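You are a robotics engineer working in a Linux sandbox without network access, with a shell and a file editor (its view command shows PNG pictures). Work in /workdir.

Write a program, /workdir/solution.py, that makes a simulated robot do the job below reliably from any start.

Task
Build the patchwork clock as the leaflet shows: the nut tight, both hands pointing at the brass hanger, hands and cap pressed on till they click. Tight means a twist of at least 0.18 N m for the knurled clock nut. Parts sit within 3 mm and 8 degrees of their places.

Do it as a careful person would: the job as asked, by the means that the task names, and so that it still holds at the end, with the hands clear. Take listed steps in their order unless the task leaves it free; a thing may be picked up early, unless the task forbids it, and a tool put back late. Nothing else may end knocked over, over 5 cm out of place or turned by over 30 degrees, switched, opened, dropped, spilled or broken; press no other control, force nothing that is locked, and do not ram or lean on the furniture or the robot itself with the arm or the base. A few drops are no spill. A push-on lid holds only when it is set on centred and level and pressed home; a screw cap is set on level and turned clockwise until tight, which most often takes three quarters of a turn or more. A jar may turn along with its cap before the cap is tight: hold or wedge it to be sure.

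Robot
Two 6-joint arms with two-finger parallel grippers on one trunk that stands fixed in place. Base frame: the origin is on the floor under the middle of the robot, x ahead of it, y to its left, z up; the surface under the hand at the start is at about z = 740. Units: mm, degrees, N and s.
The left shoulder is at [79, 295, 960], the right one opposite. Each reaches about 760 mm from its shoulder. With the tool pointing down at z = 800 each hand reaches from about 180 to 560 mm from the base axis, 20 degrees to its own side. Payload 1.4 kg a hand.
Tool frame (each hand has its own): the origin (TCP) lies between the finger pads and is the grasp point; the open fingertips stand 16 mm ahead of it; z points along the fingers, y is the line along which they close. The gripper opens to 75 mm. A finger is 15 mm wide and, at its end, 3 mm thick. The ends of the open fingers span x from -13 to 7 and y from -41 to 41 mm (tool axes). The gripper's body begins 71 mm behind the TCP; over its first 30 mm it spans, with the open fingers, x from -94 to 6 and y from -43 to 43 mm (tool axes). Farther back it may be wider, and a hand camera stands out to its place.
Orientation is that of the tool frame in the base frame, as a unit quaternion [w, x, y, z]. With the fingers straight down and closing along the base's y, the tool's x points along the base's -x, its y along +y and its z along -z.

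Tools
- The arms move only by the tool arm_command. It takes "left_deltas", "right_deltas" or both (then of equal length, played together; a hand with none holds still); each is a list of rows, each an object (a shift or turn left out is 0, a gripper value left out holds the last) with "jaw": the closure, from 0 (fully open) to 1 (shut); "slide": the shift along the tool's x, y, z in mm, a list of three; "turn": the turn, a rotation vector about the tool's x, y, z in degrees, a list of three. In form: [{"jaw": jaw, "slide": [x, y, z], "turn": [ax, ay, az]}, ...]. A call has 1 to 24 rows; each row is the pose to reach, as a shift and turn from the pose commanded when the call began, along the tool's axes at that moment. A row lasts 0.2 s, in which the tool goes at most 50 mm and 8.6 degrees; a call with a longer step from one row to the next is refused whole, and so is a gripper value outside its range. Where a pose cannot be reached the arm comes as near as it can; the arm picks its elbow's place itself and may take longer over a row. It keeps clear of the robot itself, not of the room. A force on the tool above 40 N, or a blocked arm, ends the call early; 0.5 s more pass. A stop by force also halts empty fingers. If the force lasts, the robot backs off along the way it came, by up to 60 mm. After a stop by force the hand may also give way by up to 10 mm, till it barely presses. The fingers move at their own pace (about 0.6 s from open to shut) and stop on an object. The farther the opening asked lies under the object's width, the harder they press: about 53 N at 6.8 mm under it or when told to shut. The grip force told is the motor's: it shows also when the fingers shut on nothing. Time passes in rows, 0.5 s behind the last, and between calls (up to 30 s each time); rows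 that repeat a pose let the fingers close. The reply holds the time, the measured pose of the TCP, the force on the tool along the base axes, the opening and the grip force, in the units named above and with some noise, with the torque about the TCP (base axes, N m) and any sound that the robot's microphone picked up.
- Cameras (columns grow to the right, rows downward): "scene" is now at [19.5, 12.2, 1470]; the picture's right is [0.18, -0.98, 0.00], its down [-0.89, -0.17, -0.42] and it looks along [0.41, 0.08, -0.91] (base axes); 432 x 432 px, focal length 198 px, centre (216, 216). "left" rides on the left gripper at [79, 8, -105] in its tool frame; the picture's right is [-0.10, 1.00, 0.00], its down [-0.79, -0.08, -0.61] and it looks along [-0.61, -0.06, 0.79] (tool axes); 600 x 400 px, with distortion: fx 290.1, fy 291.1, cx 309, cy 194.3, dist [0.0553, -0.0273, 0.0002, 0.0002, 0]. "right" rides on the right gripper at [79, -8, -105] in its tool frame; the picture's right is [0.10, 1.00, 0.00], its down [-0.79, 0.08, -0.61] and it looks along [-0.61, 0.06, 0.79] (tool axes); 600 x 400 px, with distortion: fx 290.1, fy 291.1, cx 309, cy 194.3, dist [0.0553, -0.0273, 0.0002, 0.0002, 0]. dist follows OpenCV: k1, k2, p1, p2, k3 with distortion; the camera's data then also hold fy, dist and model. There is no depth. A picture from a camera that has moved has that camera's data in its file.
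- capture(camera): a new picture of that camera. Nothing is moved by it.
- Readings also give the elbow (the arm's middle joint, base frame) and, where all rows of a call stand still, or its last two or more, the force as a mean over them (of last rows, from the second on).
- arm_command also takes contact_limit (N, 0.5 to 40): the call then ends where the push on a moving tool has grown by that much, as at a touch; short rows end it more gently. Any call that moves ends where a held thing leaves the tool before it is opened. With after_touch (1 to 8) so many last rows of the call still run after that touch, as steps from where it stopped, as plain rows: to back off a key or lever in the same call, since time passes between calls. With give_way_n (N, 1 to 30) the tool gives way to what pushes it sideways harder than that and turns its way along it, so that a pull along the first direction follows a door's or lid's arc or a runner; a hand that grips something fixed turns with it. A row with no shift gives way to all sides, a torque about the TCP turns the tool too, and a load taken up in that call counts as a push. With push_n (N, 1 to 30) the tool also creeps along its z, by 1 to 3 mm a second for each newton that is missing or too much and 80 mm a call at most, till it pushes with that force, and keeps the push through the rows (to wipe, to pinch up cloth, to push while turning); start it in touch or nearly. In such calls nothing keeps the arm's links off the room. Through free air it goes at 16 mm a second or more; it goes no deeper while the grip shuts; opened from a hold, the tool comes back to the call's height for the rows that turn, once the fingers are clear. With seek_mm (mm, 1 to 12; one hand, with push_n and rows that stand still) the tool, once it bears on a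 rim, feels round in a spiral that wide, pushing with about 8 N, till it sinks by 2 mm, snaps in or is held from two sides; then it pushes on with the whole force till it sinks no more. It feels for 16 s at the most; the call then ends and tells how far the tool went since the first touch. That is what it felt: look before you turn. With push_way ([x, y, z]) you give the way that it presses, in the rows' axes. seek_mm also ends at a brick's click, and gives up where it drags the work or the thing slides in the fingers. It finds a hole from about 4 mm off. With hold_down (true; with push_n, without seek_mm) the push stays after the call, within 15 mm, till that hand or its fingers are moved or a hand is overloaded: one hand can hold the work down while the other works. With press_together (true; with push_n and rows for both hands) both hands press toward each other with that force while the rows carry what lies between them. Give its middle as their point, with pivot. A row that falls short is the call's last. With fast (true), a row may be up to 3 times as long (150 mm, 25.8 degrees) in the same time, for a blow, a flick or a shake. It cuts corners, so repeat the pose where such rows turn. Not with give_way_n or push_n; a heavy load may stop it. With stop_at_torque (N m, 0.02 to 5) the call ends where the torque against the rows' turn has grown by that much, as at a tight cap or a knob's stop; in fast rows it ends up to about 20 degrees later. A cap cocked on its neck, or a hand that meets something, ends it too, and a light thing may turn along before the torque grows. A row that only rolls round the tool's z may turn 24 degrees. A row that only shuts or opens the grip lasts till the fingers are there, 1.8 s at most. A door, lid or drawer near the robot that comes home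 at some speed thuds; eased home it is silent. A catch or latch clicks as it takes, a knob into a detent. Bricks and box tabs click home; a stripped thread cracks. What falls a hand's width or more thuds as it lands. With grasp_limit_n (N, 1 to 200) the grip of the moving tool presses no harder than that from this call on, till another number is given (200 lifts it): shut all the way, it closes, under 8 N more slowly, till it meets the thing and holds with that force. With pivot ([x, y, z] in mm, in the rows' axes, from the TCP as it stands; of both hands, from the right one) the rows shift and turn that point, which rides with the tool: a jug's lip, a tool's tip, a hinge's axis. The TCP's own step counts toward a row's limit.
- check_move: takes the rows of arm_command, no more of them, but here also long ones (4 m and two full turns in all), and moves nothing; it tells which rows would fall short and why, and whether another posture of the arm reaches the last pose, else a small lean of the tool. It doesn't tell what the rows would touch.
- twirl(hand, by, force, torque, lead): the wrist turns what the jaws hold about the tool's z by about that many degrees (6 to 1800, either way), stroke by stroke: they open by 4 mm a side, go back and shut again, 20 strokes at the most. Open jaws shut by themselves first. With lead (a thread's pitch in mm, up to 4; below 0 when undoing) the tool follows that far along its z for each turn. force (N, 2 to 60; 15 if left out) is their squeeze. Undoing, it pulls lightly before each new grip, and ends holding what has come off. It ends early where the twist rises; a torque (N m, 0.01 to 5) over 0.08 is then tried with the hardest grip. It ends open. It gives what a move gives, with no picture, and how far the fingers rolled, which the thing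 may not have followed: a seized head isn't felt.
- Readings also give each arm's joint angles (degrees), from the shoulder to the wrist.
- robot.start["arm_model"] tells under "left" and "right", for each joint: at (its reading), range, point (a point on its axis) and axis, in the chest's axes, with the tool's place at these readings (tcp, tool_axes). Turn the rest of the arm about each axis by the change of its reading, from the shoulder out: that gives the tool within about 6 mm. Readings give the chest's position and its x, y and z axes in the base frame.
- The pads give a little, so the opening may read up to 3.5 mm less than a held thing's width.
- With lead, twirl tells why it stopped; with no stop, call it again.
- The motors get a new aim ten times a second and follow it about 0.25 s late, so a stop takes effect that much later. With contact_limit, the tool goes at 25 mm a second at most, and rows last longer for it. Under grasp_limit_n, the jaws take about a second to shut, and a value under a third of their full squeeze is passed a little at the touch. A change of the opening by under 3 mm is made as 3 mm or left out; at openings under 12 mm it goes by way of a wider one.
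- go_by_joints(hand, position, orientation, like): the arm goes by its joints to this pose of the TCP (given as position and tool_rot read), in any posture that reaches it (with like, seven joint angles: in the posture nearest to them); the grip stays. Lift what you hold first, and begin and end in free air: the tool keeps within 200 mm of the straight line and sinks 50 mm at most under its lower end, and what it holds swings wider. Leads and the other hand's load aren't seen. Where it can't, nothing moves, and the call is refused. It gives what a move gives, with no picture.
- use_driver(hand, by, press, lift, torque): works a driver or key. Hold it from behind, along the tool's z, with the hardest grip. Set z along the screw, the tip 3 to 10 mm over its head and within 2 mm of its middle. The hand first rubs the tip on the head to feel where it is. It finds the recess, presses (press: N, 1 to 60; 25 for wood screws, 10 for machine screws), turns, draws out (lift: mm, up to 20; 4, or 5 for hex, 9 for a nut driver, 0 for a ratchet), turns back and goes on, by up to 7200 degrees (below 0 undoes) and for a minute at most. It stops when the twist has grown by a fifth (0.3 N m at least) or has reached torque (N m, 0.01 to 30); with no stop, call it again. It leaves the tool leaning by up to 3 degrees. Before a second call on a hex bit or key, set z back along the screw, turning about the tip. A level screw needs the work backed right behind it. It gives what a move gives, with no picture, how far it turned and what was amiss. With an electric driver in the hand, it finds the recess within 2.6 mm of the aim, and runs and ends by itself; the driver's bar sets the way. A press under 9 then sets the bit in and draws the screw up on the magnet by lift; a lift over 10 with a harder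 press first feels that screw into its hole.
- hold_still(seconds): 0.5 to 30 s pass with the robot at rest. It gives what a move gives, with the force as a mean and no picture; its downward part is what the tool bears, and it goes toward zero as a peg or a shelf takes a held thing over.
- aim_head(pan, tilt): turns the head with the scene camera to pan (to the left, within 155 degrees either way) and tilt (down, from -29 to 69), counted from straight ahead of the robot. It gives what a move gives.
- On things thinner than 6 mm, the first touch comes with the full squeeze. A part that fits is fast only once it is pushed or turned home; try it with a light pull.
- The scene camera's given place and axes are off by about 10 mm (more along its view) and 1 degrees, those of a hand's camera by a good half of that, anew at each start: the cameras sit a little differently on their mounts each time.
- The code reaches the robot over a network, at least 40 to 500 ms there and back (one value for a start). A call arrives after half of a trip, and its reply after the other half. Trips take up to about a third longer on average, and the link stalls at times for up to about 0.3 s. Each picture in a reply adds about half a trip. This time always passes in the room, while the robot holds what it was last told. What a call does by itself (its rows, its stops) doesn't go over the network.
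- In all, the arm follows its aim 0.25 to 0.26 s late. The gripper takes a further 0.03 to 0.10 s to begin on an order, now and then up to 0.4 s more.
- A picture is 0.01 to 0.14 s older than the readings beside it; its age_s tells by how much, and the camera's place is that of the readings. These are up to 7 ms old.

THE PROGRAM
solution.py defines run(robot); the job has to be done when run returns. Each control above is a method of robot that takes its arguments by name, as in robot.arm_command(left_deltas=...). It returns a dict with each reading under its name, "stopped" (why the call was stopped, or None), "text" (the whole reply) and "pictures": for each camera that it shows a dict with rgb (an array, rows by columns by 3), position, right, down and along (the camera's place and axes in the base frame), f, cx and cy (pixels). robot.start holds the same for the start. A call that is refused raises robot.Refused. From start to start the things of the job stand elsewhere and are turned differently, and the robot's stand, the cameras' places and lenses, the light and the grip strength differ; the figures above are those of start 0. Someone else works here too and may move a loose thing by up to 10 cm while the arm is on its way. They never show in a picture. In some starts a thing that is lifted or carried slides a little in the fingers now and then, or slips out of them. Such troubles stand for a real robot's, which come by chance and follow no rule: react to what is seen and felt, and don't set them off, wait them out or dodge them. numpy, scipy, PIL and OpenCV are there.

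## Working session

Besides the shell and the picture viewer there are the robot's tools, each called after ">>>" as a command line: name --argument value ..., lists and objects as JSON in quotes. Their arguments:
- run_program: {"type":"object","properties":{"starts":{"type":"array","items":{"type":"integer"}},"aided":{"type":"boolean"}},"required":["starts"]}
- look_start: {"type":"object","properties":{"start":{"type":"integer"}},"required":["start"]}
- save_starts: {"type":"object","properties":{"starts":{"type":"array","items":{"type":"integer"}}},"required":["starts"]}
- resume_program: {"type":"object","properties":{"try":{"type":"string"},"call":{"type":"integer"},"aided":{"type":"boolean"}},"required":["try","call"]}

Start 0 reads:
clock: 0.0
left_position: [332.3, 210.4, 991.3]
left_tool_rot: [-0.001, 0.004, 1.0, -0.005]
left_wrist_force: [-1.1, -0.4, -0.2]
left_ft_torque: [-0.01, 0.02, 0.01]
left_grip_width: 75.0
left_gripper_force: 0.1
left_joint angles: [15.5, 12.4, 0.0, 88.3, 79.3, 89.4, 15.2]
left_elbow: [133.9, 279.1, 1217.9]
right_position: [295.0, -404.7, 965.2]
right_tool_rot: [-0.009, 0.005, 1.0, -0.001]
right_wrist_force: [0.6, -0.7, -0.3]
right_ft_torque: [0.03, 0.01, -0.01]
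right_grip_width: 75.0
right_gripper_force: 0.1
right_joint angles: [-20.4, 6.7, 0.0, 101.1, 73.2, 90.4, -19.8]
right_elbow: [106.9, -318.0, 1222.2]
chest position: [-0.1, 0.0, 960.0]
chest axes: [[1.0, -0.0002, 0.0], [0.0002, 1.0, 0.0], [0.0, 0.0, 1.0]]
head pan, tilt: [10.6, 65.3]
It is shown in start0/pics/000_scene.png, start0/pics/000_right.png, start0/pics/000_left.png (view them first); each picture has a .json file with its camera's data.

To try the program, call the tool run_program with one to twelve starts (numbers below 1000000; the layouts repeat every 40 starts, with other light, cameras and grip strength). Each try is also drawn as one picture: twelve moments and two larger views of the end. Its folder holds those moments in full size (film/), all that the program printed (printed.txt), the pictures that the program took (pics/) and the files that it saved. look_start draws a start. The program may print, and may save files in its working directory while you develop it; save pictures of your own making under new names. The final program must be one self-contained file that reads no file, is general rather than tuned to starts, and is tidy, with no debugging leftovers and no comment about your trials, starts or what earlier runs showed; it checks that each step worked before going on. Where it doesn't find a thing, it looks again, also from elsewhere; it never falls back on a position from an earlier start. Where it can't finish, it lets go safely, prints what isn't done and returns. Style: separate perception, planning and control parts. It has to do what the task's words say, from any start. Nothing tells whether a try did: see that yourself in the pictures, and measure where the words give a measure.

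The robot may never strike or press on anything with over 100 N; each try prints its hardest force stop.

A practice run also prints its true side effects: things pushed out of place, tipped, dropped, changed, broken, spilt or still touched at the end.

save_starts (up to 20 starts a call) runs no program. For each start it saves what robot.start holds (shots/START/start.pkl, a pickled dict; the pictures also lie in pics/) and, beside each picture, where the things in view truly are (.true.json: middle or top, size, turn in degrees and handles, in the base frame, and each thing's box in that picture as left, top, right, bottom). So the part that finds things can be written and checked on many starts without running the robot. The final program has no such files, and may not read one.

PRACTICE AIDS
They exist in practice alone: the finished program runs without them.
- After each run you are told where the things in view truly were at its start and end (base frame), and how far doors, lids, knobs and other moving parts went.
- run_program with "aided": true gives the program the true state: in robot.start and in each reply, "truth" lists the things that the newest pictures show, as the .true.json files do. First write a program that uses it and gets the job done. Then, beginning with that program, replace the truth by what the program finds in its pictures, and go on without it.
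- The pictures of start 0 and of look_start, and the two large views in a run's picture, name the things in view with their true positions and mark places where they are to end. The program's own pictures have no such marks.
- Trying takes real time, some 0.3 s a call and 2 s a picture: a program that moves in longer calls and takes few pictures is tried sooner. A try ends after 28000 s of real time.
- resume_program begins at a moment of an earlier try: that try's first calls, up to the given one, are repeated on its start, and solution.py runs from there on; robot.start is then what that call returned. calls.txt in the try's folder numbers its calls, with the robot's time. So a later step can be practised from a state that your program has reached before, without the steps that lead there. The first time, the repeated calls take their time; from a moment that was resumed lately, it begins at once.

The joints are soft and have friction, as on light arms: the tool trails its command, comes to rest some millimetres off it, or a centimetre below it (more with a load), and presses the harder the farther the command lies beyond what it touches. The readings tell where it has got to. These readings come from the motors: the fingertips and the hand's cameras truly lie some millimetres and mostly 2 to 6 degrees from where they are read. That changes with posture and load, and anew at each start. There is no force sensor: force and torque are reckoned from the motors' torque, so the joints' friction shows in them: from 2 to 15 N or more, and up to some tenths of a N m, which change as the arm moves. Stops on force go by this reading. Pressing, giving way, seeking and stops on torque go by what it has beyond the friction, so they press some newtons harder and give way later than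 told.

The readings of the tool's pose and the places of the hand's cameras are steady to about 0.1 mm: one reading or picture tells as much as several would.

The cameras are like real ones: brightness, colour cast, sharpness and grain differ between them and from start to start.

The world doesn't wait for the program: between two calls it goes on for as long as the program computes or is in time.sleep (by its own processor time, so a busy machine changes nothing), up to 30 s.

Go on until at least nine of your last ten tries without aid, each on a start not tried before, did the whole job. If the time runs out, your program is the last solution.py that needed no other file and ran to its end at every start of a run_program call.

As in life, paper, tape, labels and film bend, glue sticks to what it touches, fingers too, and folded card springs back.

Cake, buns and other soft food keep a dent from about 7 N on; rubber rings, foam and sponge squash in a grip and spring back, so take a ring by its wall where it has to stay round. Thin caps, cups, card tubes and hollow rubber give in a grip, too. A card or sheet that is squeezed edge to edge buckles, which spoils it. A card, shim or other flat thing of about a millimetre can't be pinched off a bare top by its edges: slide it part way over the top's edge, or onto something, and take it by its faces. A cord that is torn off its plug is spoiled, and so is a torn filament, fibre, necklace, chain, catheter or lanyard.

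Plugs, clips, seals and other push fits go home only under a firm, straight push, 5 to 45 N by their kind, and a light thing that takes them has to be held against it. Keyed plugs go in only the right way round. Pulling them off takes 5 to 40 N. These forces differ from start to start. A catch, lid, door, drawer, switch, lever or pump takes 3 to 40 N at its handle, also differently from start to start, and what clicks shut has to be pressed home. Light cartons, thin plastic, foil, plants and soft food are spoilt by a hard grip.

```bash
cd /workdir; ls -laR . | head -100; cat start0/pics/*.json; nproc; free -g; python3 -V; pip list 2>/dev/null
```

```text
.:
total 16
drwxr-xr-x  4 agent agent 4096 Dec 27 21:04 .
drwxr-xr-x 22 root  root  4096 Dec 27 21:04 ..
drwxr-xr-x  2 agent agent 4096 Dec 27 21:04 pics
drwxr-xr-x  3 agent agent 4096 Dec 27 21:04 start0

./pics:
total 8
drwxr-xr-x 2 agent agent 4096 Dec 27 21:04 .
drwxr-xr-x 4 agent agent 4096 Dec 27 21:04 ..

./start0:
total 12
drwxr-xr-x 3 agent agent 4096 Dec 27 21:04 .
drwxr-xr-x 4 agent agent 4096 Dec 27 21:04 ..
drwxr-xr-x 2 agent agent 4096 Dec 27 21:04 pics

./start0/pics:
total 880
drwxr-xr-x 2 agent agent   4096 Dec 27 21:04 .
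drwxr-xr-x 3 agent agent   4096 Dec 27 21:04 ..
-rw-r--r-- 1 agent agent    276 Jan  1  1970 000_left.json
-rw-r--r-- 1 agent agent 325164 Jan  1  1970 000_left.png
-rw-r--r-- 1 agent agent    275 Jan  1  1970 000_right.json
-rw-r--r-- 1 agent agent 259584 Jan  1  1970 000_right.png
-rw-r--r-- 1 agent agent    194 Jan  1  1970 000_scene.json
-rw-r--r-- 1 agent agent 286976 Jan  1  1970 000_scene.png
{"position": [254.0, 219.7, 1096.5], "right": [0.1041, 0.9945, -0.0112], "down": [0.7878, -0.0756, 0.6113], "along": [0.6072, -0.0724, -0.7913], "f": 290.1, "cx": 309.0, "cy": 194.3, "fy": 291.1, "dist": [0.0553, -0.0273, 0.0002, 0.0002, 0], "model": "radial", "age_s": 0.026}{"position": [218.1, -411.7, 1071.3], "right": [-0.0872, 0.9962, 0.0004], "down": [0.7994, 0.0697, 0.5967], "along": [0.5944, 0.0524, -0.8024], "f": 290.1, "cx": 309.0, "cy": 194.3, "fy": 291.1, "dist": [0.0553, -0.0273, 0.0002, 0.0002, 0], "model": "radial", "age_s": 0.035}{"position": [19.5, 12.2, 1470.0], "right": [0.1832, -0.9831, 0.0], "down": [-0.8932, -0.1665, -0.4177], "along": [0.4106, 0.0765, -0.9086], "f": 198.2, "cx": 216.0, "cy": 216.0, "age_s": 0.029}2
               total        used        free      shared  buff/cache   available
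Mem:               3           0           3           0           0           3
Swap:              0           0           0
Python 3.13.15
```

View /workdir/start0/pics/000_scene.png

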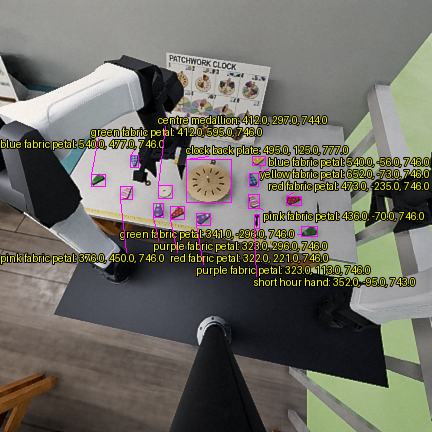

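View /workdir/start0/pics/000_right.png

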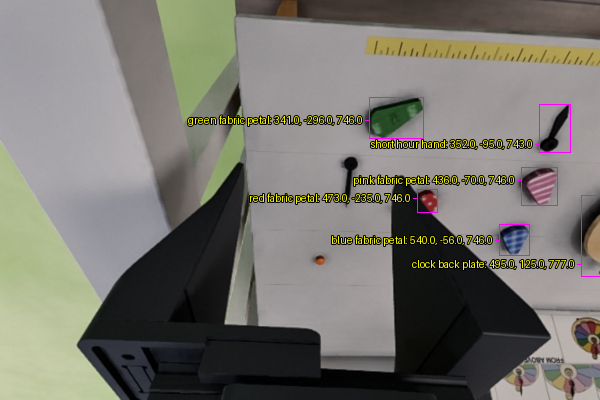

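View /workdir/start0/pics/000_left.png

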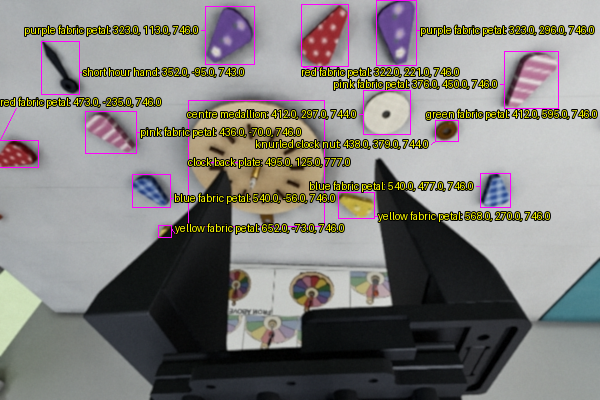

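>>> save_starts --starts '[0,1,2,3,4,5,6,7,8,9,10,11,12,13,14,15,16,17,18,19]'

```text
shots/0: start.pkl, pics/000_scene.true.json, pics/000_right.true.json, pics/000_left.true.json
shots/1: start.pkl, pics/000_scene.true.json, pics/000_right.true.json, pics/000_left.true.json
shots/2: start.pkl, pics/000_scene.true.json, pics/000_right.true.json, pics/000_left.true.json
shots/3: start.pkl, pics/000_scene.true.json, pics/000_right.true.json, pics/000_left.true.json
shots/4: start.pkl, pics/000_scene.true.json, pics/000_right.true.json, pics/000_left.true.json
shots/5: start.pkl, pics/000_scene.true.json, pics/000_right.true.json, pics/000_left.true.json
shots/6: start.pkl, pics/000_scene.true.json, pics/000_right.true.json, pics/000_left.true.json
shots/7: start.pkl, pics/000_scene.true.json, pics/000_right.true.json, pics/000_left.true.json
shots/8: start.pkl, pics/000_scene.true.json, pics/000_right.true.json, pics/000_left.true.json
shots/9: start.pkl, pics/000_scene.true.json, pics/000_right.true.json, pics/000_left.true.json
shots/10: start.pkl, pics/000_scene.true.json, pics/000_right.true.json, pics/000_left.true.json
shots/11: start.pkl, pics/000_scene.true.json, pics/000_right.true.json, pics/000_left.true.json
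shots/12: start.pkl, pics/000_scene.true.json, pics/000_right.true.json, pics/000_left.true.json
shots/13: start.pkl, pics/000_scene.true.json, pics/000_right.true.json, pics/000_left.true.json
shots/14: start.pkl, pics/000_scene.true.json, pics/000_right.true.json, pics/000_left.true.json
shots/15: start.pkl, pics/000_scene.true.json, pics/000_right.true.json, pics/000_left.true.json
shots/16: start.pkl, pics/000_scene.true.json, pics/000_right.true.json, pics/000_left.true.json
shots/17: start.pkl, pics/000_scene.true.json, pics/000_right.true.json, pics/000_left.true.json
shots/18: start.pkl, pics/000_scene.true.json, pics/000_right.true.json, pics/000_left.true.json
shots/19: start.pkl, pics/000_scene.true.json, pics/000_right.true.json, pics/000_left.true.json
```

>>> look_start --start 1

```text
clock: 0.0
left_position: [287.8, 419.7, 965.5]
left_tool_rot: [-0.009, -0.004, 1.0, 0.003]
left_wrist_force: [0.6, 0.1, -0.1]
left_ft_torque: [0.03, -0.01, 0.01]
left_grip_width: 74.9
left_gripper_force: 0.0
left_joint angles: [-23.4, 6.2, 0.0, 101.5, 73.1, 90.7, -22.9]
left_elbow: [104.9, 318.9, 1221.9]
right_position: [302.9, -251.6, 1001.1]
right_tool_rot: [0.0, -0.003, 1.0, 0.005]
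right_wrist_force: [0.3, 0.1, -1.0]
right_ft_torque: [0.02, 0.0, 0.02]
right_grip_width: 74.9
right_gripper_force: 0.1
right_joint angles: [9.3, 4.2, 0.0, 95.5, 80.2, 89.4, 9.0]
right_elbow: [99.1, -294.0, 1222.8]
chest position: [0.0, -0.0, 960.1]
chest axes: [[1.0, -0.0002, 0.0], [0.0002, 1.0, 0.0], [0.0, 0.0, 1.0]]
head pan, tilt: [-8.4, 65.5]
pictures: runs/002_start1/pics/000_scene.png, runs/002_start1/pics/000_right.png, runs/002_start1/pics/000_left.png
```

View /workdir/runs/002_start1/pics/000_scene.png

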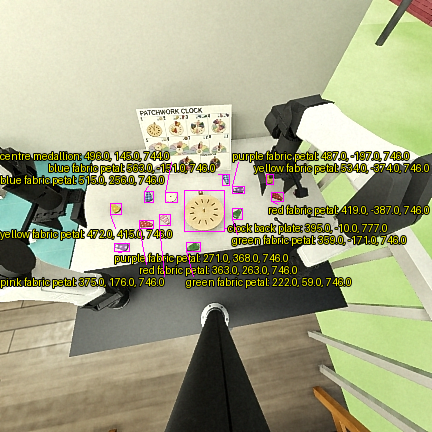

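View /workdir/runs/002_start1/pics/000_right.png

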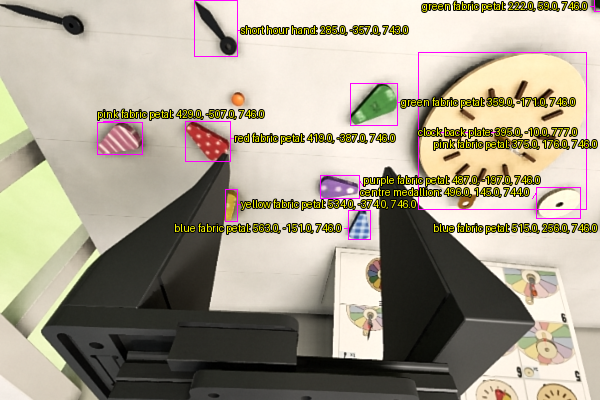

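```bash
cd /workdir; mkdir -p tmp; cat > mont.py <<'E'
import cv2,sys,numpy as np
def mont(ims,cols,out,scale=1):
    ims=[cv2.resize(i,None,fx=scale,fy=scale,interpolation=cv2.INTER_CUBIC if scale>1 else cv2.INTER_AREA) if scale!=1 else i for i in ims]
    h=max(i.shape[0] for i in ims);w=max(i.shape[1] for i in ims)
    rows=(len(ims)+cols-1)//cols
    M=np.zeros((rows*h,cols*w,3),np.uint8)
    for k,i in enumerate(ims):
        M[k//cols*h:k//cols*h+i.shape[0],k%cols*w:k%cols*w+i.shape[1]]=i
    cv2.imwrite(out,M)
if __name__=='__main__':
    mont([cv2.imread(f) for f in sys.argv[4:]],int(sys.argv[2]),sys.argv[1],float(sys.argv[3]))
E
python3 -c "
from mont import *
ims=[cv2.imread(f'shots/{i}/pics/000_scene.png')[30:300,40:400] for i in range(20)]
mont(ims,5,'tmp/m.png',1.1)
"
python3 -c "
import json
for i in range(20):
    T={}
    for c in ['scene','left','right']:
        for t in json.load(open(f'shots/{i}/pics/000_{c}.true.json'))['things']:
            T[(t['name'],tuple(t['centre']))]=t
    p=[t for t in T.values() if 'plate' in t['name']][0]
    import numpy as np
    C=np.array([t['centre'] for t in T.values()])
    print(i,len(T),p['centre'],p['yaw'],p['size'],C.min(0),C.max(0),[(t['name'],t['size'],t['centre'][:2]) for t in T.values() if 'petal' not in t['name'] and 'plate' not in t['name']])
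"
```

```text
0 16 [495.0, 125.0, 777.0] -90.0 [188.0, 218.0, 74.0] [ 322. -296.  743.] [652. 595. 777.] [('centre medallion', [56.0, 56.0, 8.0], [412.0, 297.0]), ('knurled clock nut', [25.0, 25.0, 8.0], [438.0, 379.0]), ('short hour hand', [18.0, 59.0, 7.0], [352.0, -95.0])]
1 16 [395.0, -10.0, 777.0] -88.0 [188.0, 218.0, 74.0] [ 222. -507.  743.] [563. 415. 777.] [('centre medallion', [56.0, 56.0, 8.0], [496.0, 145.0]), ('knurled clock nut', [25.0, 25.0, 8.0], [335.0, 333.0]), ('short hour hand', [18.0, 59.0, 7.0], [285.0, -357.0])]
2 16 [312.0, 87.0, 777.0] 87.0 [188.0, 218.0, 74.0] [ 196. -404.  743.] [601. 411. 777.] [('centre medallion', [56.0, 56.0, 8.0], [601.0, 361.0]), ('knurled clock nut', [25.0, 25.0, 8.0], [472.0, 22.0]), ('short hour hand', [18.0, 59.0, 7.0], [196.0, -247.0])]
3 16 [505.0, 139.0, 777.0] -180.0 [188.0, 218.0, 74.0] [ 260. -307.  743.] [681. 558. 777.] [('centre medallion', [56.0, 56.0, 8.0], [362.0, 398.0]), ('knurled clock nut', [25.0, 25.0, 8.0], [494.0, 558.0]), ('short hour hand', [18.0, 59.0, 7.0], [396.0, -116.0])]
4 16 [396.0, 107.0, 777.0] -90.0 [188.0, 218.0, 74.0] [ 214. -329.  743.] [562. 536. 777.] [('centre medallion', [56.0, 56.0, 8.0], [359.0, 536.0]), ('knurled clock nut', [25.0, 25.0, 8.0], [364.0, 327.0]), ('short hour hand', [18.0, 59.0, 7.0], [353.0, -329.0])]
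5 16 [411.0, 65.0, 777.0] -80.0 [188.0, 218.0, 74.0] [ 319. -411.  743.] [646. 427. 777.] [('centre medallion', [56.0, 56.0, 8.0], [576.0, 312.0]), ('knurled clock nut', [25.0, 25.0, 8.0], [618.0, 146.0]), ('short hour hand', [18.0, 59.0, 7.0], [467.0, -292.0])]
6 16 [495.0, 75.0, 777.0] -90.0 [188.0, 218.0, 74.0] [ 314. -328.  743.] [625. 466. 777.] [('centre medallion', [56.0, 56.0, 8.0], [314.0, 356.0]), ('knurled clock nut', [25.0, 25.0, 8.0], [418.0, 466.0]), ('short hour hand', [18.0, 59.0, 7.0], [328.0, -328.0]), ('long minute hand', [18.0, 85.0, 7.0], [447.0, -294.0])]
7 16 [395.0, 75.0, 777.0] -90.0 [188.0, 218.0, 74.0] [ 196. -434.  743.] [575. 539. 777.] [('centre medallion', [56.0, 56.0, 8.0], [413.0, 385.0]), ('knurled clock nut', [25.0, 25.0, 8.0], [319.0, 345.0]), ('short hour hand', [18.0, 59.0, 7.0], [230.0, -236.0])]
8 16 [504.0, 95.0, 777.0] 5.0 [188.0, 218.0, 74.0] [ 259. -260.  743.] [589. 479. 777.] [('centre medallion', [56.0, 56.0, 8.0], [303.0, 156.0]), ('knurled clock nut', [25.0, 25.0, 8.0], [541.0, 479.0]), ('short hour hand', [18.0, 59.0, 7.0], [385.0, -260.0])]
9 16 [409.0, 14.0, 777.0] -87.0 [188.0, 218.0, 74.0] [ 251. -428.  743.] [623. 367. 777.] [('centre medallion', [56.0, 56.0, 8.0], [485.0, 357.0]), ('knurled clock nut', [25.0, 25.0, 8.0], [623.0, 367.0]), ('short hour hand', [18.0, 59.0, 7.0], [277.0, -387.0])]
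10 16 [395.0, 25.0, 777.0] -90.0 [188.0, 218.0, 74.0] [ 204. -486.  743.] [620. 390. 777.] [('centre medallion', [56.0, 56.0, 8.0], [473.0, 279.0]), ('knurled clock nut', [25.0, 25.0, 8.0], [480.0, 196.0]), ('short hour hand', [18.0, 59.0, 7.0], [353.0, -279.0])]
11 16 [395.0, 75.0, 777.0] -90.0 [188.0, 218.0, 74.0] [ 209. -383.  743.] [562. 510. 777.] [('centre medallion', [56.0, 56.0, 8.0], [286.0, 465.0]), ('knurled clock nut', [25.0, 25.0, 8.0], [550.0, 422.0]), ('short hour hand', [18.0, 59.0, 7.0], [242.0, -213.0])]
12 16 [480.0, 155.0, 777.0] -96.0 [188.0, 218.0, 74.0] [ 306. -356.  743.] [658. 548. 777.] [('centre medallion', [56.0, 56.0, 8.0], [535.0, 465.0]), ('knurled clock nut', [25.0, 25.0, 8.0], [592.0, 536.0]), ('short hour hand', [18.0, 59.0, 7.0], [383.0, -219.0])]
13 16 [418.0, 155.0, 777.0] -93.0 [188.0, 218.0, 74.0] [ 217. -284.  743.] [623. 583. 777.] [('centre medallion', [56.0, 56.0, 8.0], [475.0, 429.0]), ('knurled clock nut', [25.0, 25.0, 8.0], [376.0, 339.0]), ('short hour hand', [18.0, 59.0, 7.0], [398.0, -177.0])]
14 16 [433.0, 141.0, 777.0] 178.0 [188.0, 218.0, 74.0] [ 299. -383.  743.] [640. 557. 777.] [('centre medallion', [56.0, 56.0, 8.0], [402.0, 557.0]), ('knurled clock nut', [25.0, 25.0, 8.0], [299.0, 233.0]), ('short hour hand', [18.0, 59.0, 7.0], [353.0, -172.0])]
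15 16 [545.0, 125.0, 777.0] -90.0 [188.0, 218.0, 74.0] [ 351. -337.  743.] [695. 504. 777.] [('centre medallion', [56.0, 56.0, 8.0], [351.0, 392.0]), ('knurled clock nut', [25.0, 25.0, 8.0], [372.0, 201.0]), ('short hour hand', [18.0, 59.0, 7.0], [388.0, -98.0]), ('long minute hand', [18.0, 85.0, 7.0], [513.0, -220.0])]
16 16 [372.0, 135.0, 777.0] -87.0 [188.0, 218.0, 74.0] [ 203. -299.  743.] [593. 509. 777.] [('centre medallion', [56.0, 56.0, 8.0], [593.0, 509.0]), ('knurled clock nut', [25.0, 25.0, 8.0], [482.0, 268.0]), ('short hour hand', [18.0, 59.0, 7.0], [258.0, -297.0])]
17 16 [555.0, 135.0, 777.0] -176.0 [188.0, 218.0, 74.0] [ 343. -310.  743.] [685. 503. 777.] [('centre medallion', [56.0, 56.0, 8.0], [428.0, 448.0]), ('knurled clock nut', [25.0, 25.0, 8.0], [685.0, 306.0]), ('short hour hand', [18.0, 59.0, 7.0], [343.0, -143.0])]
18 16 [397.0, -39.0, 777.0] -90.0 [188.0, 218.0, 74.0] [ 201. -443.  743.] [654. 298. 777.] [('centre medallion', [56.0, 56.0, 8.0], [520.0, 298.0]), ('knurled clock nut', [25.0, 25.0, 8.0], [376.0, 172.0]), ('short hour hand', [18.0, 59.0, 7.0], [307.0, -443.0])]
19 16 [514.0, 153.0, 777.0] -86.0 [188.0, 218.0, 74.0] [ 332. -307.  743.] [657. 559. 777.] [('centre medallion', [56.0, 56.0, 8.0], [512.0, 341.0]), ('knurled clock nut', [25.0, 25.0, 8.0], [400.0, 410.0]), ('short hour hand', [18.0, 59.0, 7.0], [440.0, -217.0]), ('long minute hand', [18.0, 85.0, 7.0], [549.0, -307.0])]
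```

View /workdir/tmp/m.png

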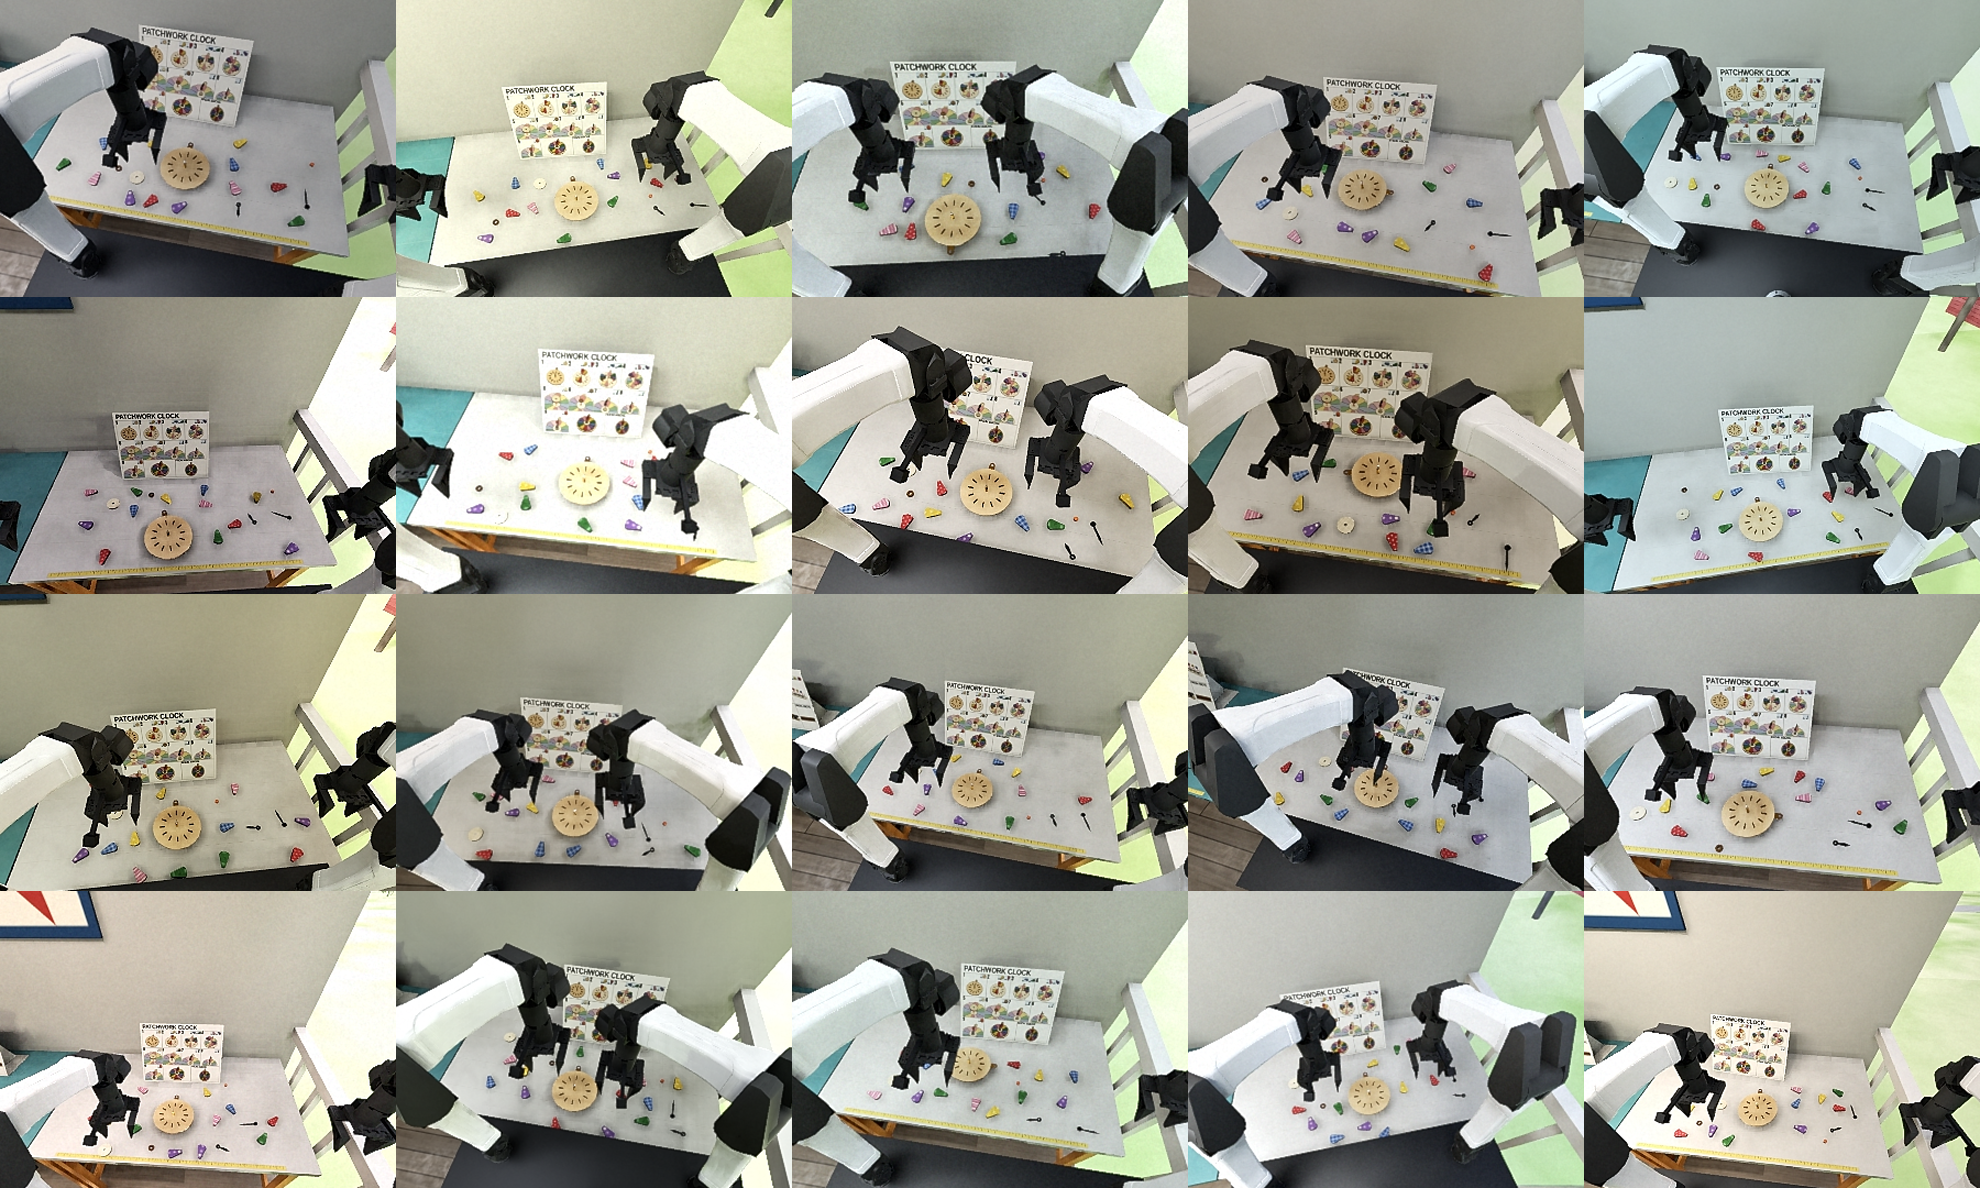

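```bash
cd /workdir; cat > base0.py <<'E'
import numpy as np, cv2, time, pickle
from scipy.spatial.transform import Rotation as Rot

def q2R(q): return Rot.from_quat([q[1],q[2],q[3],q[0]]).as_matrix()
DOWN=np.diag([-1.,1,-1])
def Rz(a): return Rot.from_euler('z',a,degrees=True).as_matrix()
def Ry(a): return Rot.from_euler('y',a,degrees=True).as_matrix()
def Rx(a): return Rot.from_euler('x',a,degrees=True).as_matrix()
class Arm:
    def __init__(s,robot,side):
        s.r=robot;s.side=side;s.last=robot.start
        s.p=np.array(robot.start[side+'_position'],float);s.R=q2R(robot.start[side+'_tool_rot'])
    def meas(s):
        return np.array(s.last[s.side+'_position'],float),q2R(s.last[s.side+'_tool_rot'])
    def move(s,p,R,jaw=None,step=40,astep=8,hold=0,**kw):
        p=np.array(p,float)
        while True:
            d=s.R.T@(p-s.p); w=Rot.from_matrix(s.R.T@R).as_rotvec(degrees=True)
            n=max(1,int(np.ceil(max(np.linalg.norm(d)/step,np.linalg.norm(w)/astep))))
            m=min(n,24-hold)
            rows=[dict(slide=list(map(float,d*k/n)),turn=list(map(float,w*k/n))) for k in range(1,m+1)]
            if jaw is not None:
                for r in rows: r['jaw']=jaw
            rows+= [rows[-1]]*hold
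            s.last=s.r.arm_command(**{s.side+'_deltas':rows},**kw)
            s.p=s.p+s.R@d*m/n; s.R=s.R@Rot.from_rotvec(w*m/n,degrees=True).as_matrix()
            if m==n or s.last['stopped']: break
        return s.last
    def cap(s):
        s.last=s.r.capture(camera=s.side); return s.last['pictures'][s.side]
E
cat base0.py > solution.py; cat >> solution.py <<'E'
def run(robot):
    T=robot.start['truth']
    print(type(T), T)
    th=T['things'] if isinstance(T,dict) else T
    pl=[t for t in th if 'plate' in t['name']][0]
    c=np.array(pl['centre'])
    L=Arm(robot,'left');Rr=Arm(robot,'right')
    r=L.move([350,c[1],980],Ry(-20)@DOWN)
    print(r['text']); print(r.keys(), r['pictures'].keys())
    L.cap()
    for p,a in [([520,c[1],960],-40),([600,c[1],930],-55),([620,c[1]+80,900],-60),([620,c[1]-80,900],-60),([620,c[1]-80,850],-60),([620,c[1]+80,850],-60)]:
        r=L.move(p,Ry(a)@DOWN); print(p,a,r['text'])
        L.cap()
    print(L.last)
    for p,a in [([c[0],c[1],900],0),([c[0]+30,c[1],850],0),([c[0]+60,c[1],850],20)]:
        r=L.move(p,Ry(a)@DOWN); print(p,a,r['text'])
        L.cap()
E
```

```text
(no output)
```

>>> run_program --starts '[0]' --aided true

```text
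start 0: the program ran to its end; ended at 16 s after 20 calls; force stops 0; side effects: none; picture: runs/003_start0/film.png
truly, at the start (base frame, mm): clock back plate middle [495.0, 125.0, 777.0], turned -90.0 degrees; red fabric petal middle [473.0, -235.0, 746.0], turned 21.0 degrees; yellow fabric petal middle [568.0, 270.0, 746.0], turned -33.0 degrees; green fabric petal middle [341.0, -296.0, 746.0], turned -148.0 degrees; blue fabric petal middle [540.0, 477.0, 746.0], turned -69.0 degrees; purple fabric petal middle [323.0, 296.0, 746.0], turned 106.0 degrees; pink fabric petal middle [436.0, -70.0, 746.0], turned 123.0 degrees; red fabric petal middle [322.0, 221.0, 746.0], turned -127.0 degrees; yellow fabric petal middle [652.0, -73.0, 746.0], turned 39.0 degrees; green fabric petal middle [412.0, 595.0, 746.0], turned -116.0 degrees; blue fabric petal middle [540.0, -56.0, 746.0], turned 114.0 degrees; purple fabric petal middle [323.0, 113.0, 746.0], turned 41.0 degrees; pink fabric petal middle [376.0, 450.0, 746.0], turned 78.0 degrees; centre medallion middle [412.0, 297.0, 744.0], turned 159.0 degrees; knurled clock nut middle [438.0, 379.0, 744.0], turned -96.0 degrees; short hour hand middle [352.0, -95.0, 743.0], turned 95.0 degrees
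truly, at the end (base frame, mm): clock back plate middle [495.0, 125.0, 777.0], turned -90.0 degrees; red fabric petal middle [473.0, -235.0, 746.0], turned 21.0 degrees; yellow fabric petal middle [568.0, 270.0, 746.0], turned -33.0 degrees; green fabric petal middle [341.0, -296.0, 746.0], turned -148.0 degrees; purple fabric petal middle [323.0, 296.0, 746.0], turned 106.0 degrees; pink fabric petal middle [436.0, -70.0, 746.0], turned 123.0 degrees; red fabric petal middle [322.0, 221.0, 746.0], turned -127.0 degrees; yellow fabric petal middle [652.0, -73.0, 746.0], turned 39.0 degrees; green fabric petal middle [412.0, 595.0, 746.0], turned -116.0 degrees; blue fabric petal middle [540.0, -56.0, 746.0], turned 114.0 degrees; purple fabric petal middle [323.0, 113.0, 746.0], turned 41.0 degrees; centre medallion middle [412.0, 297.0, 744.0], turned 159.0 degrees; short hour hand middle [352.0, -95.0, 743.0], turned 95.0 degrees; long minute hand middle [443.0, -336.0, 743.0], turned -87.0 degrees; clock shaft cap middle [601.0, -362.0, 745.0], turned 134.0 degrees; clock leaflet middle [836.0, 167.0, 873.0], turned -92.0 degrees
d 3.0 degrees)
right_position: [295.0, -404.7, 965.1]
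right_tool_rot: [-0.01, 0.005, 1.0, -0.001]
right_wrist_force: [0.1, 0.6, 0.0]
right_ft_torque: [0.02, 0.0, 0.0]
right_grip_width: 75.0
right_gripper_force: 0.1
right_joint angles: [-20.4, 6.7, 0.0, 101.1, 73.2, 90.4, -19.8]
right_elbow: [107.9, -317.9, 1221.9]
left joints allow a turn about the tool's z of: [140.0, -100.0]
chest position: [-0.1, 0.0, 960.0]
chest axes: [[1.0, 0.0, 0.0], [0.0, 1.0, 0.0], [0.0, 0.0, 1.0]]
head pan, tilt: [10.6, 65.3]
[np.float64(525.0), np.float64(125.0), 850] 0 clock: 14.6
left_position: [508.2, 133.6, 888.9]
left_tool_rot: [0.031, 0.002, 1.0, 0.005]
left_wrist_force: [-5.0, 1.4, 0.7]
left_ft_torque: [0.07, 0.0, -0.02]
left_grip_width: 75.0
left_gripper_force: 0.0
left_joint angles: [19.3, 67.9, 0.0, 19.3, 89.7, 91.7, 19.1]
left_elbow: [309.8, 213.2, 1059.0]
left hand out of reach, approached as far as the arm can: row 1 (row 1: joint 4 at its end (1 is at the shoulder); short by 11.0 mm and 0.0 degrees)
right_position: [295.0, -404.6, 965.1]
right_tool_rot: [-0.01, 0.005, 1.0, -0.001]
right_wrist_force: [0.0, 0.8, 0.6]
right_ft_torque: [-0.01, -0.03, -0.03]
right_grip_width: 75.0
right_gripper_force: 0.0
right_joint angles: [-20.4, 6.7, 0.0, 101.1, 73.2, 90.4, -19.8]
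right_elbow: [107.9, -317.9, 1221.9]
left joints allow a turn about the tool's z of: [10.0, -100.0]
chest position: [-0.1, 0.0, 960.0]
chest axes: [[1.0, 0.0, 0.0], [0.0, 1.0, 0.0], [0.0, 0.0, 1.0]]
head pan, tilt: [10.6, 65.3]
[np.float64(555.0), np.float64(125.0), 850] 20 clock: 15.7
left_position: [510.6, 132.7, 879.0]
left_tool_rot: [0.029, 0.001, 1.0, 0.006]
left_wrist_force: [3.5, -1.0, -0.8]
left_ft_torque: [0.06, 0.02, -0.01]
left_grip_width: 75.0
left_gripper_force: 0.1
left_joint angles: [19.2, 69.1, 0.0, 19.1, 88.9, 91.7, 19.1]
left_elbow: [311.8, 212.0, 1053.9]
left hand out of reach, approached as far as the arm can: row 1 (row 1: joint 4 at its end (1 is at the shoulder); short by 10.0 mm and 6.0 degrees)
right_position: [295.0, -404.7, 965.1]
right_tool_rot: [-0.01, 0.005, 1.0, -0.001]
right_wrist_force: [-0.2, 0.0, 0.2]
right_ft_torque: [0.01, 0.03, 0.02]
right_grip_width: 75.0
right_gripper_force: 0.0
right_joint angles: [-20.4, 6.7, 0.0, 101.1, 73.2, 90.4, -19.8]
right_elbow: [107.9, -317.9, 1221.9]
left joints allow a turn about the tool's z of: [140.0, -100.0]
chest position: [-0.1, 0.0, 960.0]
chest axes: [[1.0, 0.0, 0.0], [0.0, 1.0, 0.0], [0.0, 0.0, 1.0]]
head pan, tilt: [10.6, 65.3]
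```

```bash
cd /workdir; ls -R runs/003_start0; cat runs/003_start0/calls.txt | cut -c1-200; grep -v "^right_\|^chest\|^head" runs/003_start0/printed.txt | cut -c1-400 | head -120; python3 mont.py tmp/m.png 3 1 runs/003_start0/pics/*left.png
```

```text
runs/003_start0:
calls.txt
film
film.png
pics
printed.txt
solution.py

runs/003_start0/film:
00_0s.png
01_0s.png
02_6s.png
03_6s.png
04_6s.png
05_6s.png
06_14s.png
07_14s.png
08_14s.png
09_14s.png
10_16s.png
11_16s.png

runs/003_start0/pics:
000_left.json
000_left.png
000_right.json
000_right.png
000_scene.json
000_scene.png
002_left.json
002_left.png
004_left.json
004_left.png
006_left.json
006_left.png
009_left.json
009_left.png
011_left.json
011_left.png
013_left.json
013_left.png
015_left.json
015_left.png
018_left.json
018_left.png
020_left.json
020_left.png
022_left.json
022_left.png
1 1.2 s arm_command
2 1.4 s capture
3 3.1 s arm_command
4 3.2 s capture
5 4.8 s arm_command
6 4.9 s capture
7 6.2 s arm_command
8 6.4 s capture
9 7.9 s arm_command
10 8.1 s capture
11 9.2 s arm_command
12 9.3 s capture
13 10.9 s arm_command
14 11.0 s capture
15 13.5 s arm_command
16 13.7 s capture
17 14.6 s arm_command
18 14.8 s capture
19 15.7 s arm_command
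20 15.8 s capture
<class 'list'> [{'name': 'clock back plate', 'centre': [495.0, 125.0, 777.0], 'size': [188.0, 218.0, 74.0], 'yaw': -90.0, 'tilt': 0, 'foot_top_z': [740.0, 814.0]}, {'name': 'red fabric petal', 'centre': [473.0, -235.0, 746.0], 'size': [37.0, 59.0, 12.0], 'yaw': 21.0, 'tilt': 0, 'foot_top_z': [740.0, 752.0]}, {'name': 'yellow fabric petal', 'centre': [568.0, 270.0, 746.0], 'size': [37.0, 59.0, 12.0
clock: 1.2
left_position: [342.6, 122.9, 977.6]
left_tool_rot: [0.144, 0.02, 0.989, -0.001]
left_wrist_force: [5.7, -4.0, 2.5]
left_ft_torque: [0.05, 0.06, -0.06]
left_grip_width: 75.0
left_gripper_force: 0.0
left_joint angles: [32.6, 8.4, 0.0, 95.3, 61.9, 98.5, 29.3]
left_elbow: [109.1, 268.0, 1221.0]
left joints allow a turn about the tool's z of: [160.0, -80.0]
dict_keys(['stopped', 'text', 'clock', 'left_position', 'left_tool_rot', 'left_wrist_force', 'left_ft_torque', 'left_grip_width', 'left_gripper_force', 'left_joint angles', 'left_elbow', 'right_position', 'right_tool_rot', 'right_wrist_force', 'right_ft_torque', 'right_grip_width', 'right_gripper_force', 'right_joint angles', 'right_elbow', "left joints allow a turn about the tool's z of", 'chest 
[520, np.float64(125.0), 960] -40 clock: 3.1
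left_position: [504.3, 124.7, 954.6]
left_tool_rot: [0.32, -0.004, 0.947, -0.002]
left_wrist_force: [-6.9, 2.0, -3.1]
left_ft_torque: [-0.08, 0.11, -0.02]
left_grip_width: 75.0
left_gripper_force: 0.1
left_joint angles: [24.8, 23.2, 0.0, 87.0, 35.1, 104.7, 20.6]
left_elbow: [173.2, 248.0, 1203.2]
left joints allow a turn about the tool's z of: [140.0, -100.0]
[600, np.float64(125.0), 930] -55 clock: 4.8
left_position: [597.3, 118.6, 938.0]
left_tool_rot: [0.46, -0.003, 0.888, -0.011]
left_wrist_force: [0.9, -0.5, 2.0]
left_ft_torque: [-0.02, 0.13, -0.01]
left_grip_width: 75.0
left_gripper_force: 0.1
left_joint angles: [22.6, 32.3, 0.0, 87.3, 7.8, 107.4, 14.4]
left_elbow: [209.1, 238.0, 1182.9]
left joints allow a turn about the tool's z of: [130.0, -100.0]
[620, np.float64(205.0), 900] -60 clock: 6.2
left_position: [617.3, 205.9, 907.0]
left_tool_rot: [0.495, -0.014, 0.869, 0.006]
left_wrist_force: [0.7, -0.3, 2.4]
left_ft_torque: [-0.07, 0.1, 0.06]
left_grip_width: 75.0
left_gripper_force: 0.1
left_joint angles: [12.6, 32.0, 0.0, 99.0, -9.6, 102.2, 7.5]
left_elbow: [216.0, 265.0, 1183.9]
left joints allow a turn about the tool's z of: [120.0, -110.0]
[620, np.float64(45.0), 900] -60 clock: 7.9
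left_position: [623.4, 42.8, 908.7]
left_tool_rot: [0.511, 0.012, 0.859, -0.015]
left_wrist_force: [-7.8, 3.4, 0.3]
left_ft_torque: [0.03, -0.09, -0.04]
left_grip_width: 75.0
left_gripper_force: 0.1
left_joint angles: [29.8, 44.2, 0.0, 79.0, -1.7, 113.8, 14.8]
left_elbow: [237.0, 198.2, 1149.1]
left joints allow a turn about the tool's z of: [130.0, -100.0]
[620, np.float64(45.0), 850] -60 clock: 9.2
left_position: [619.3, 44.1, 858.3]
left_tool_rot: [0.496, 0.009, 0.869, 0.0]
left_wrist_force: [2.0, -0.6, 2.0]
left_ft_torque: [0.1, 0.08, -0.07]
left_grip_width: 75.0
left_gripper_force: 0.1
left_joint angles: [30.2, 49.1, 0.0, 80.7, -5.5, 115.2, 15.6]
left_elbow: [250.0, 189.9, 1132.9]
left joints allow a turn about the tool's z of: [130.0, -100.0]
[620, np.float64(205.0), 850] -60 clock: 10.9
left_position: [619.6, 211.5, 837.3]
left_tool_rot: [0.486, -0.016, 0.874, 0.013]
left_wrist_force: [7.0, 0.0, -1.4]
left_ft_torque: [-0.07, 0.05, 0.05]
left_grip_width: 75.0
left_gripper_force: 0.1
left_joint angles: [12.1, 40.8, 0.0, 101.7, -19.7, 102.5, 7.4]
left_elbow: [247.8, 259.9, 1160.1]
left joints allow a turn about the tool's z of: [120.0, -110.0]
{'stopped': None, 'text': 'taken', 'taken': '', 'truth': [{'name': 'clock back plate', 'centre': [495.0, 125.0, 777.0], 'size': [188.0, 218.0, 74.0], 'yaw': -90.0, 'tilt': 0, 'foot_top_z': [740.0, 814.0]}, {'name': 'red fabric petal', 'centre': [473.0, -235.0, 746.0], 'size': [37.0, 59.0, 12.0], 'yaw': 21.0, 'tilt': 0, 'foot_top_z': [740.0, 752.0]}, {'name': 'green fabric petal', 'centre': [341.0,
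        [158, 160, 162],
        [160, 163, 164],
        ...,
        [177, 180, 179],
        [177, 181, 179],
        [178, 181, 179]],

       [[156, 159, 159],
        [155, 158, 159],
        [154, 157, 159],
        ...,
        [177, 179, 177],
        [177, 180, 178],
        [176, 179, 176]],

       [[155, 157, 159],
        [153, 156, 159],
        [154, 157, 160],
        ...,
        [178, 179, 177],
        [178, 180, 177],
        [177, 178, 177]],

       ...,

       [[140, 142, 141],
        [139, 142, 141],
        [140, 143, 141],
        ...,
        [174, 177, 174],
        [176, 179, 175],
        [174, 176, 173]],

       [[142, 144, 141],
        [141, 145, 142],
        [140, 144, 142],
        ...,
        [175, 178, 174],
        [174, 177, 175],
        [174, 176, 174]],

       [[140, 145, 140],
        [141, 146, 142],
        [139, 143, 140],
        ...,
        [175, 179, 176],
        [173, 176, 174],
```

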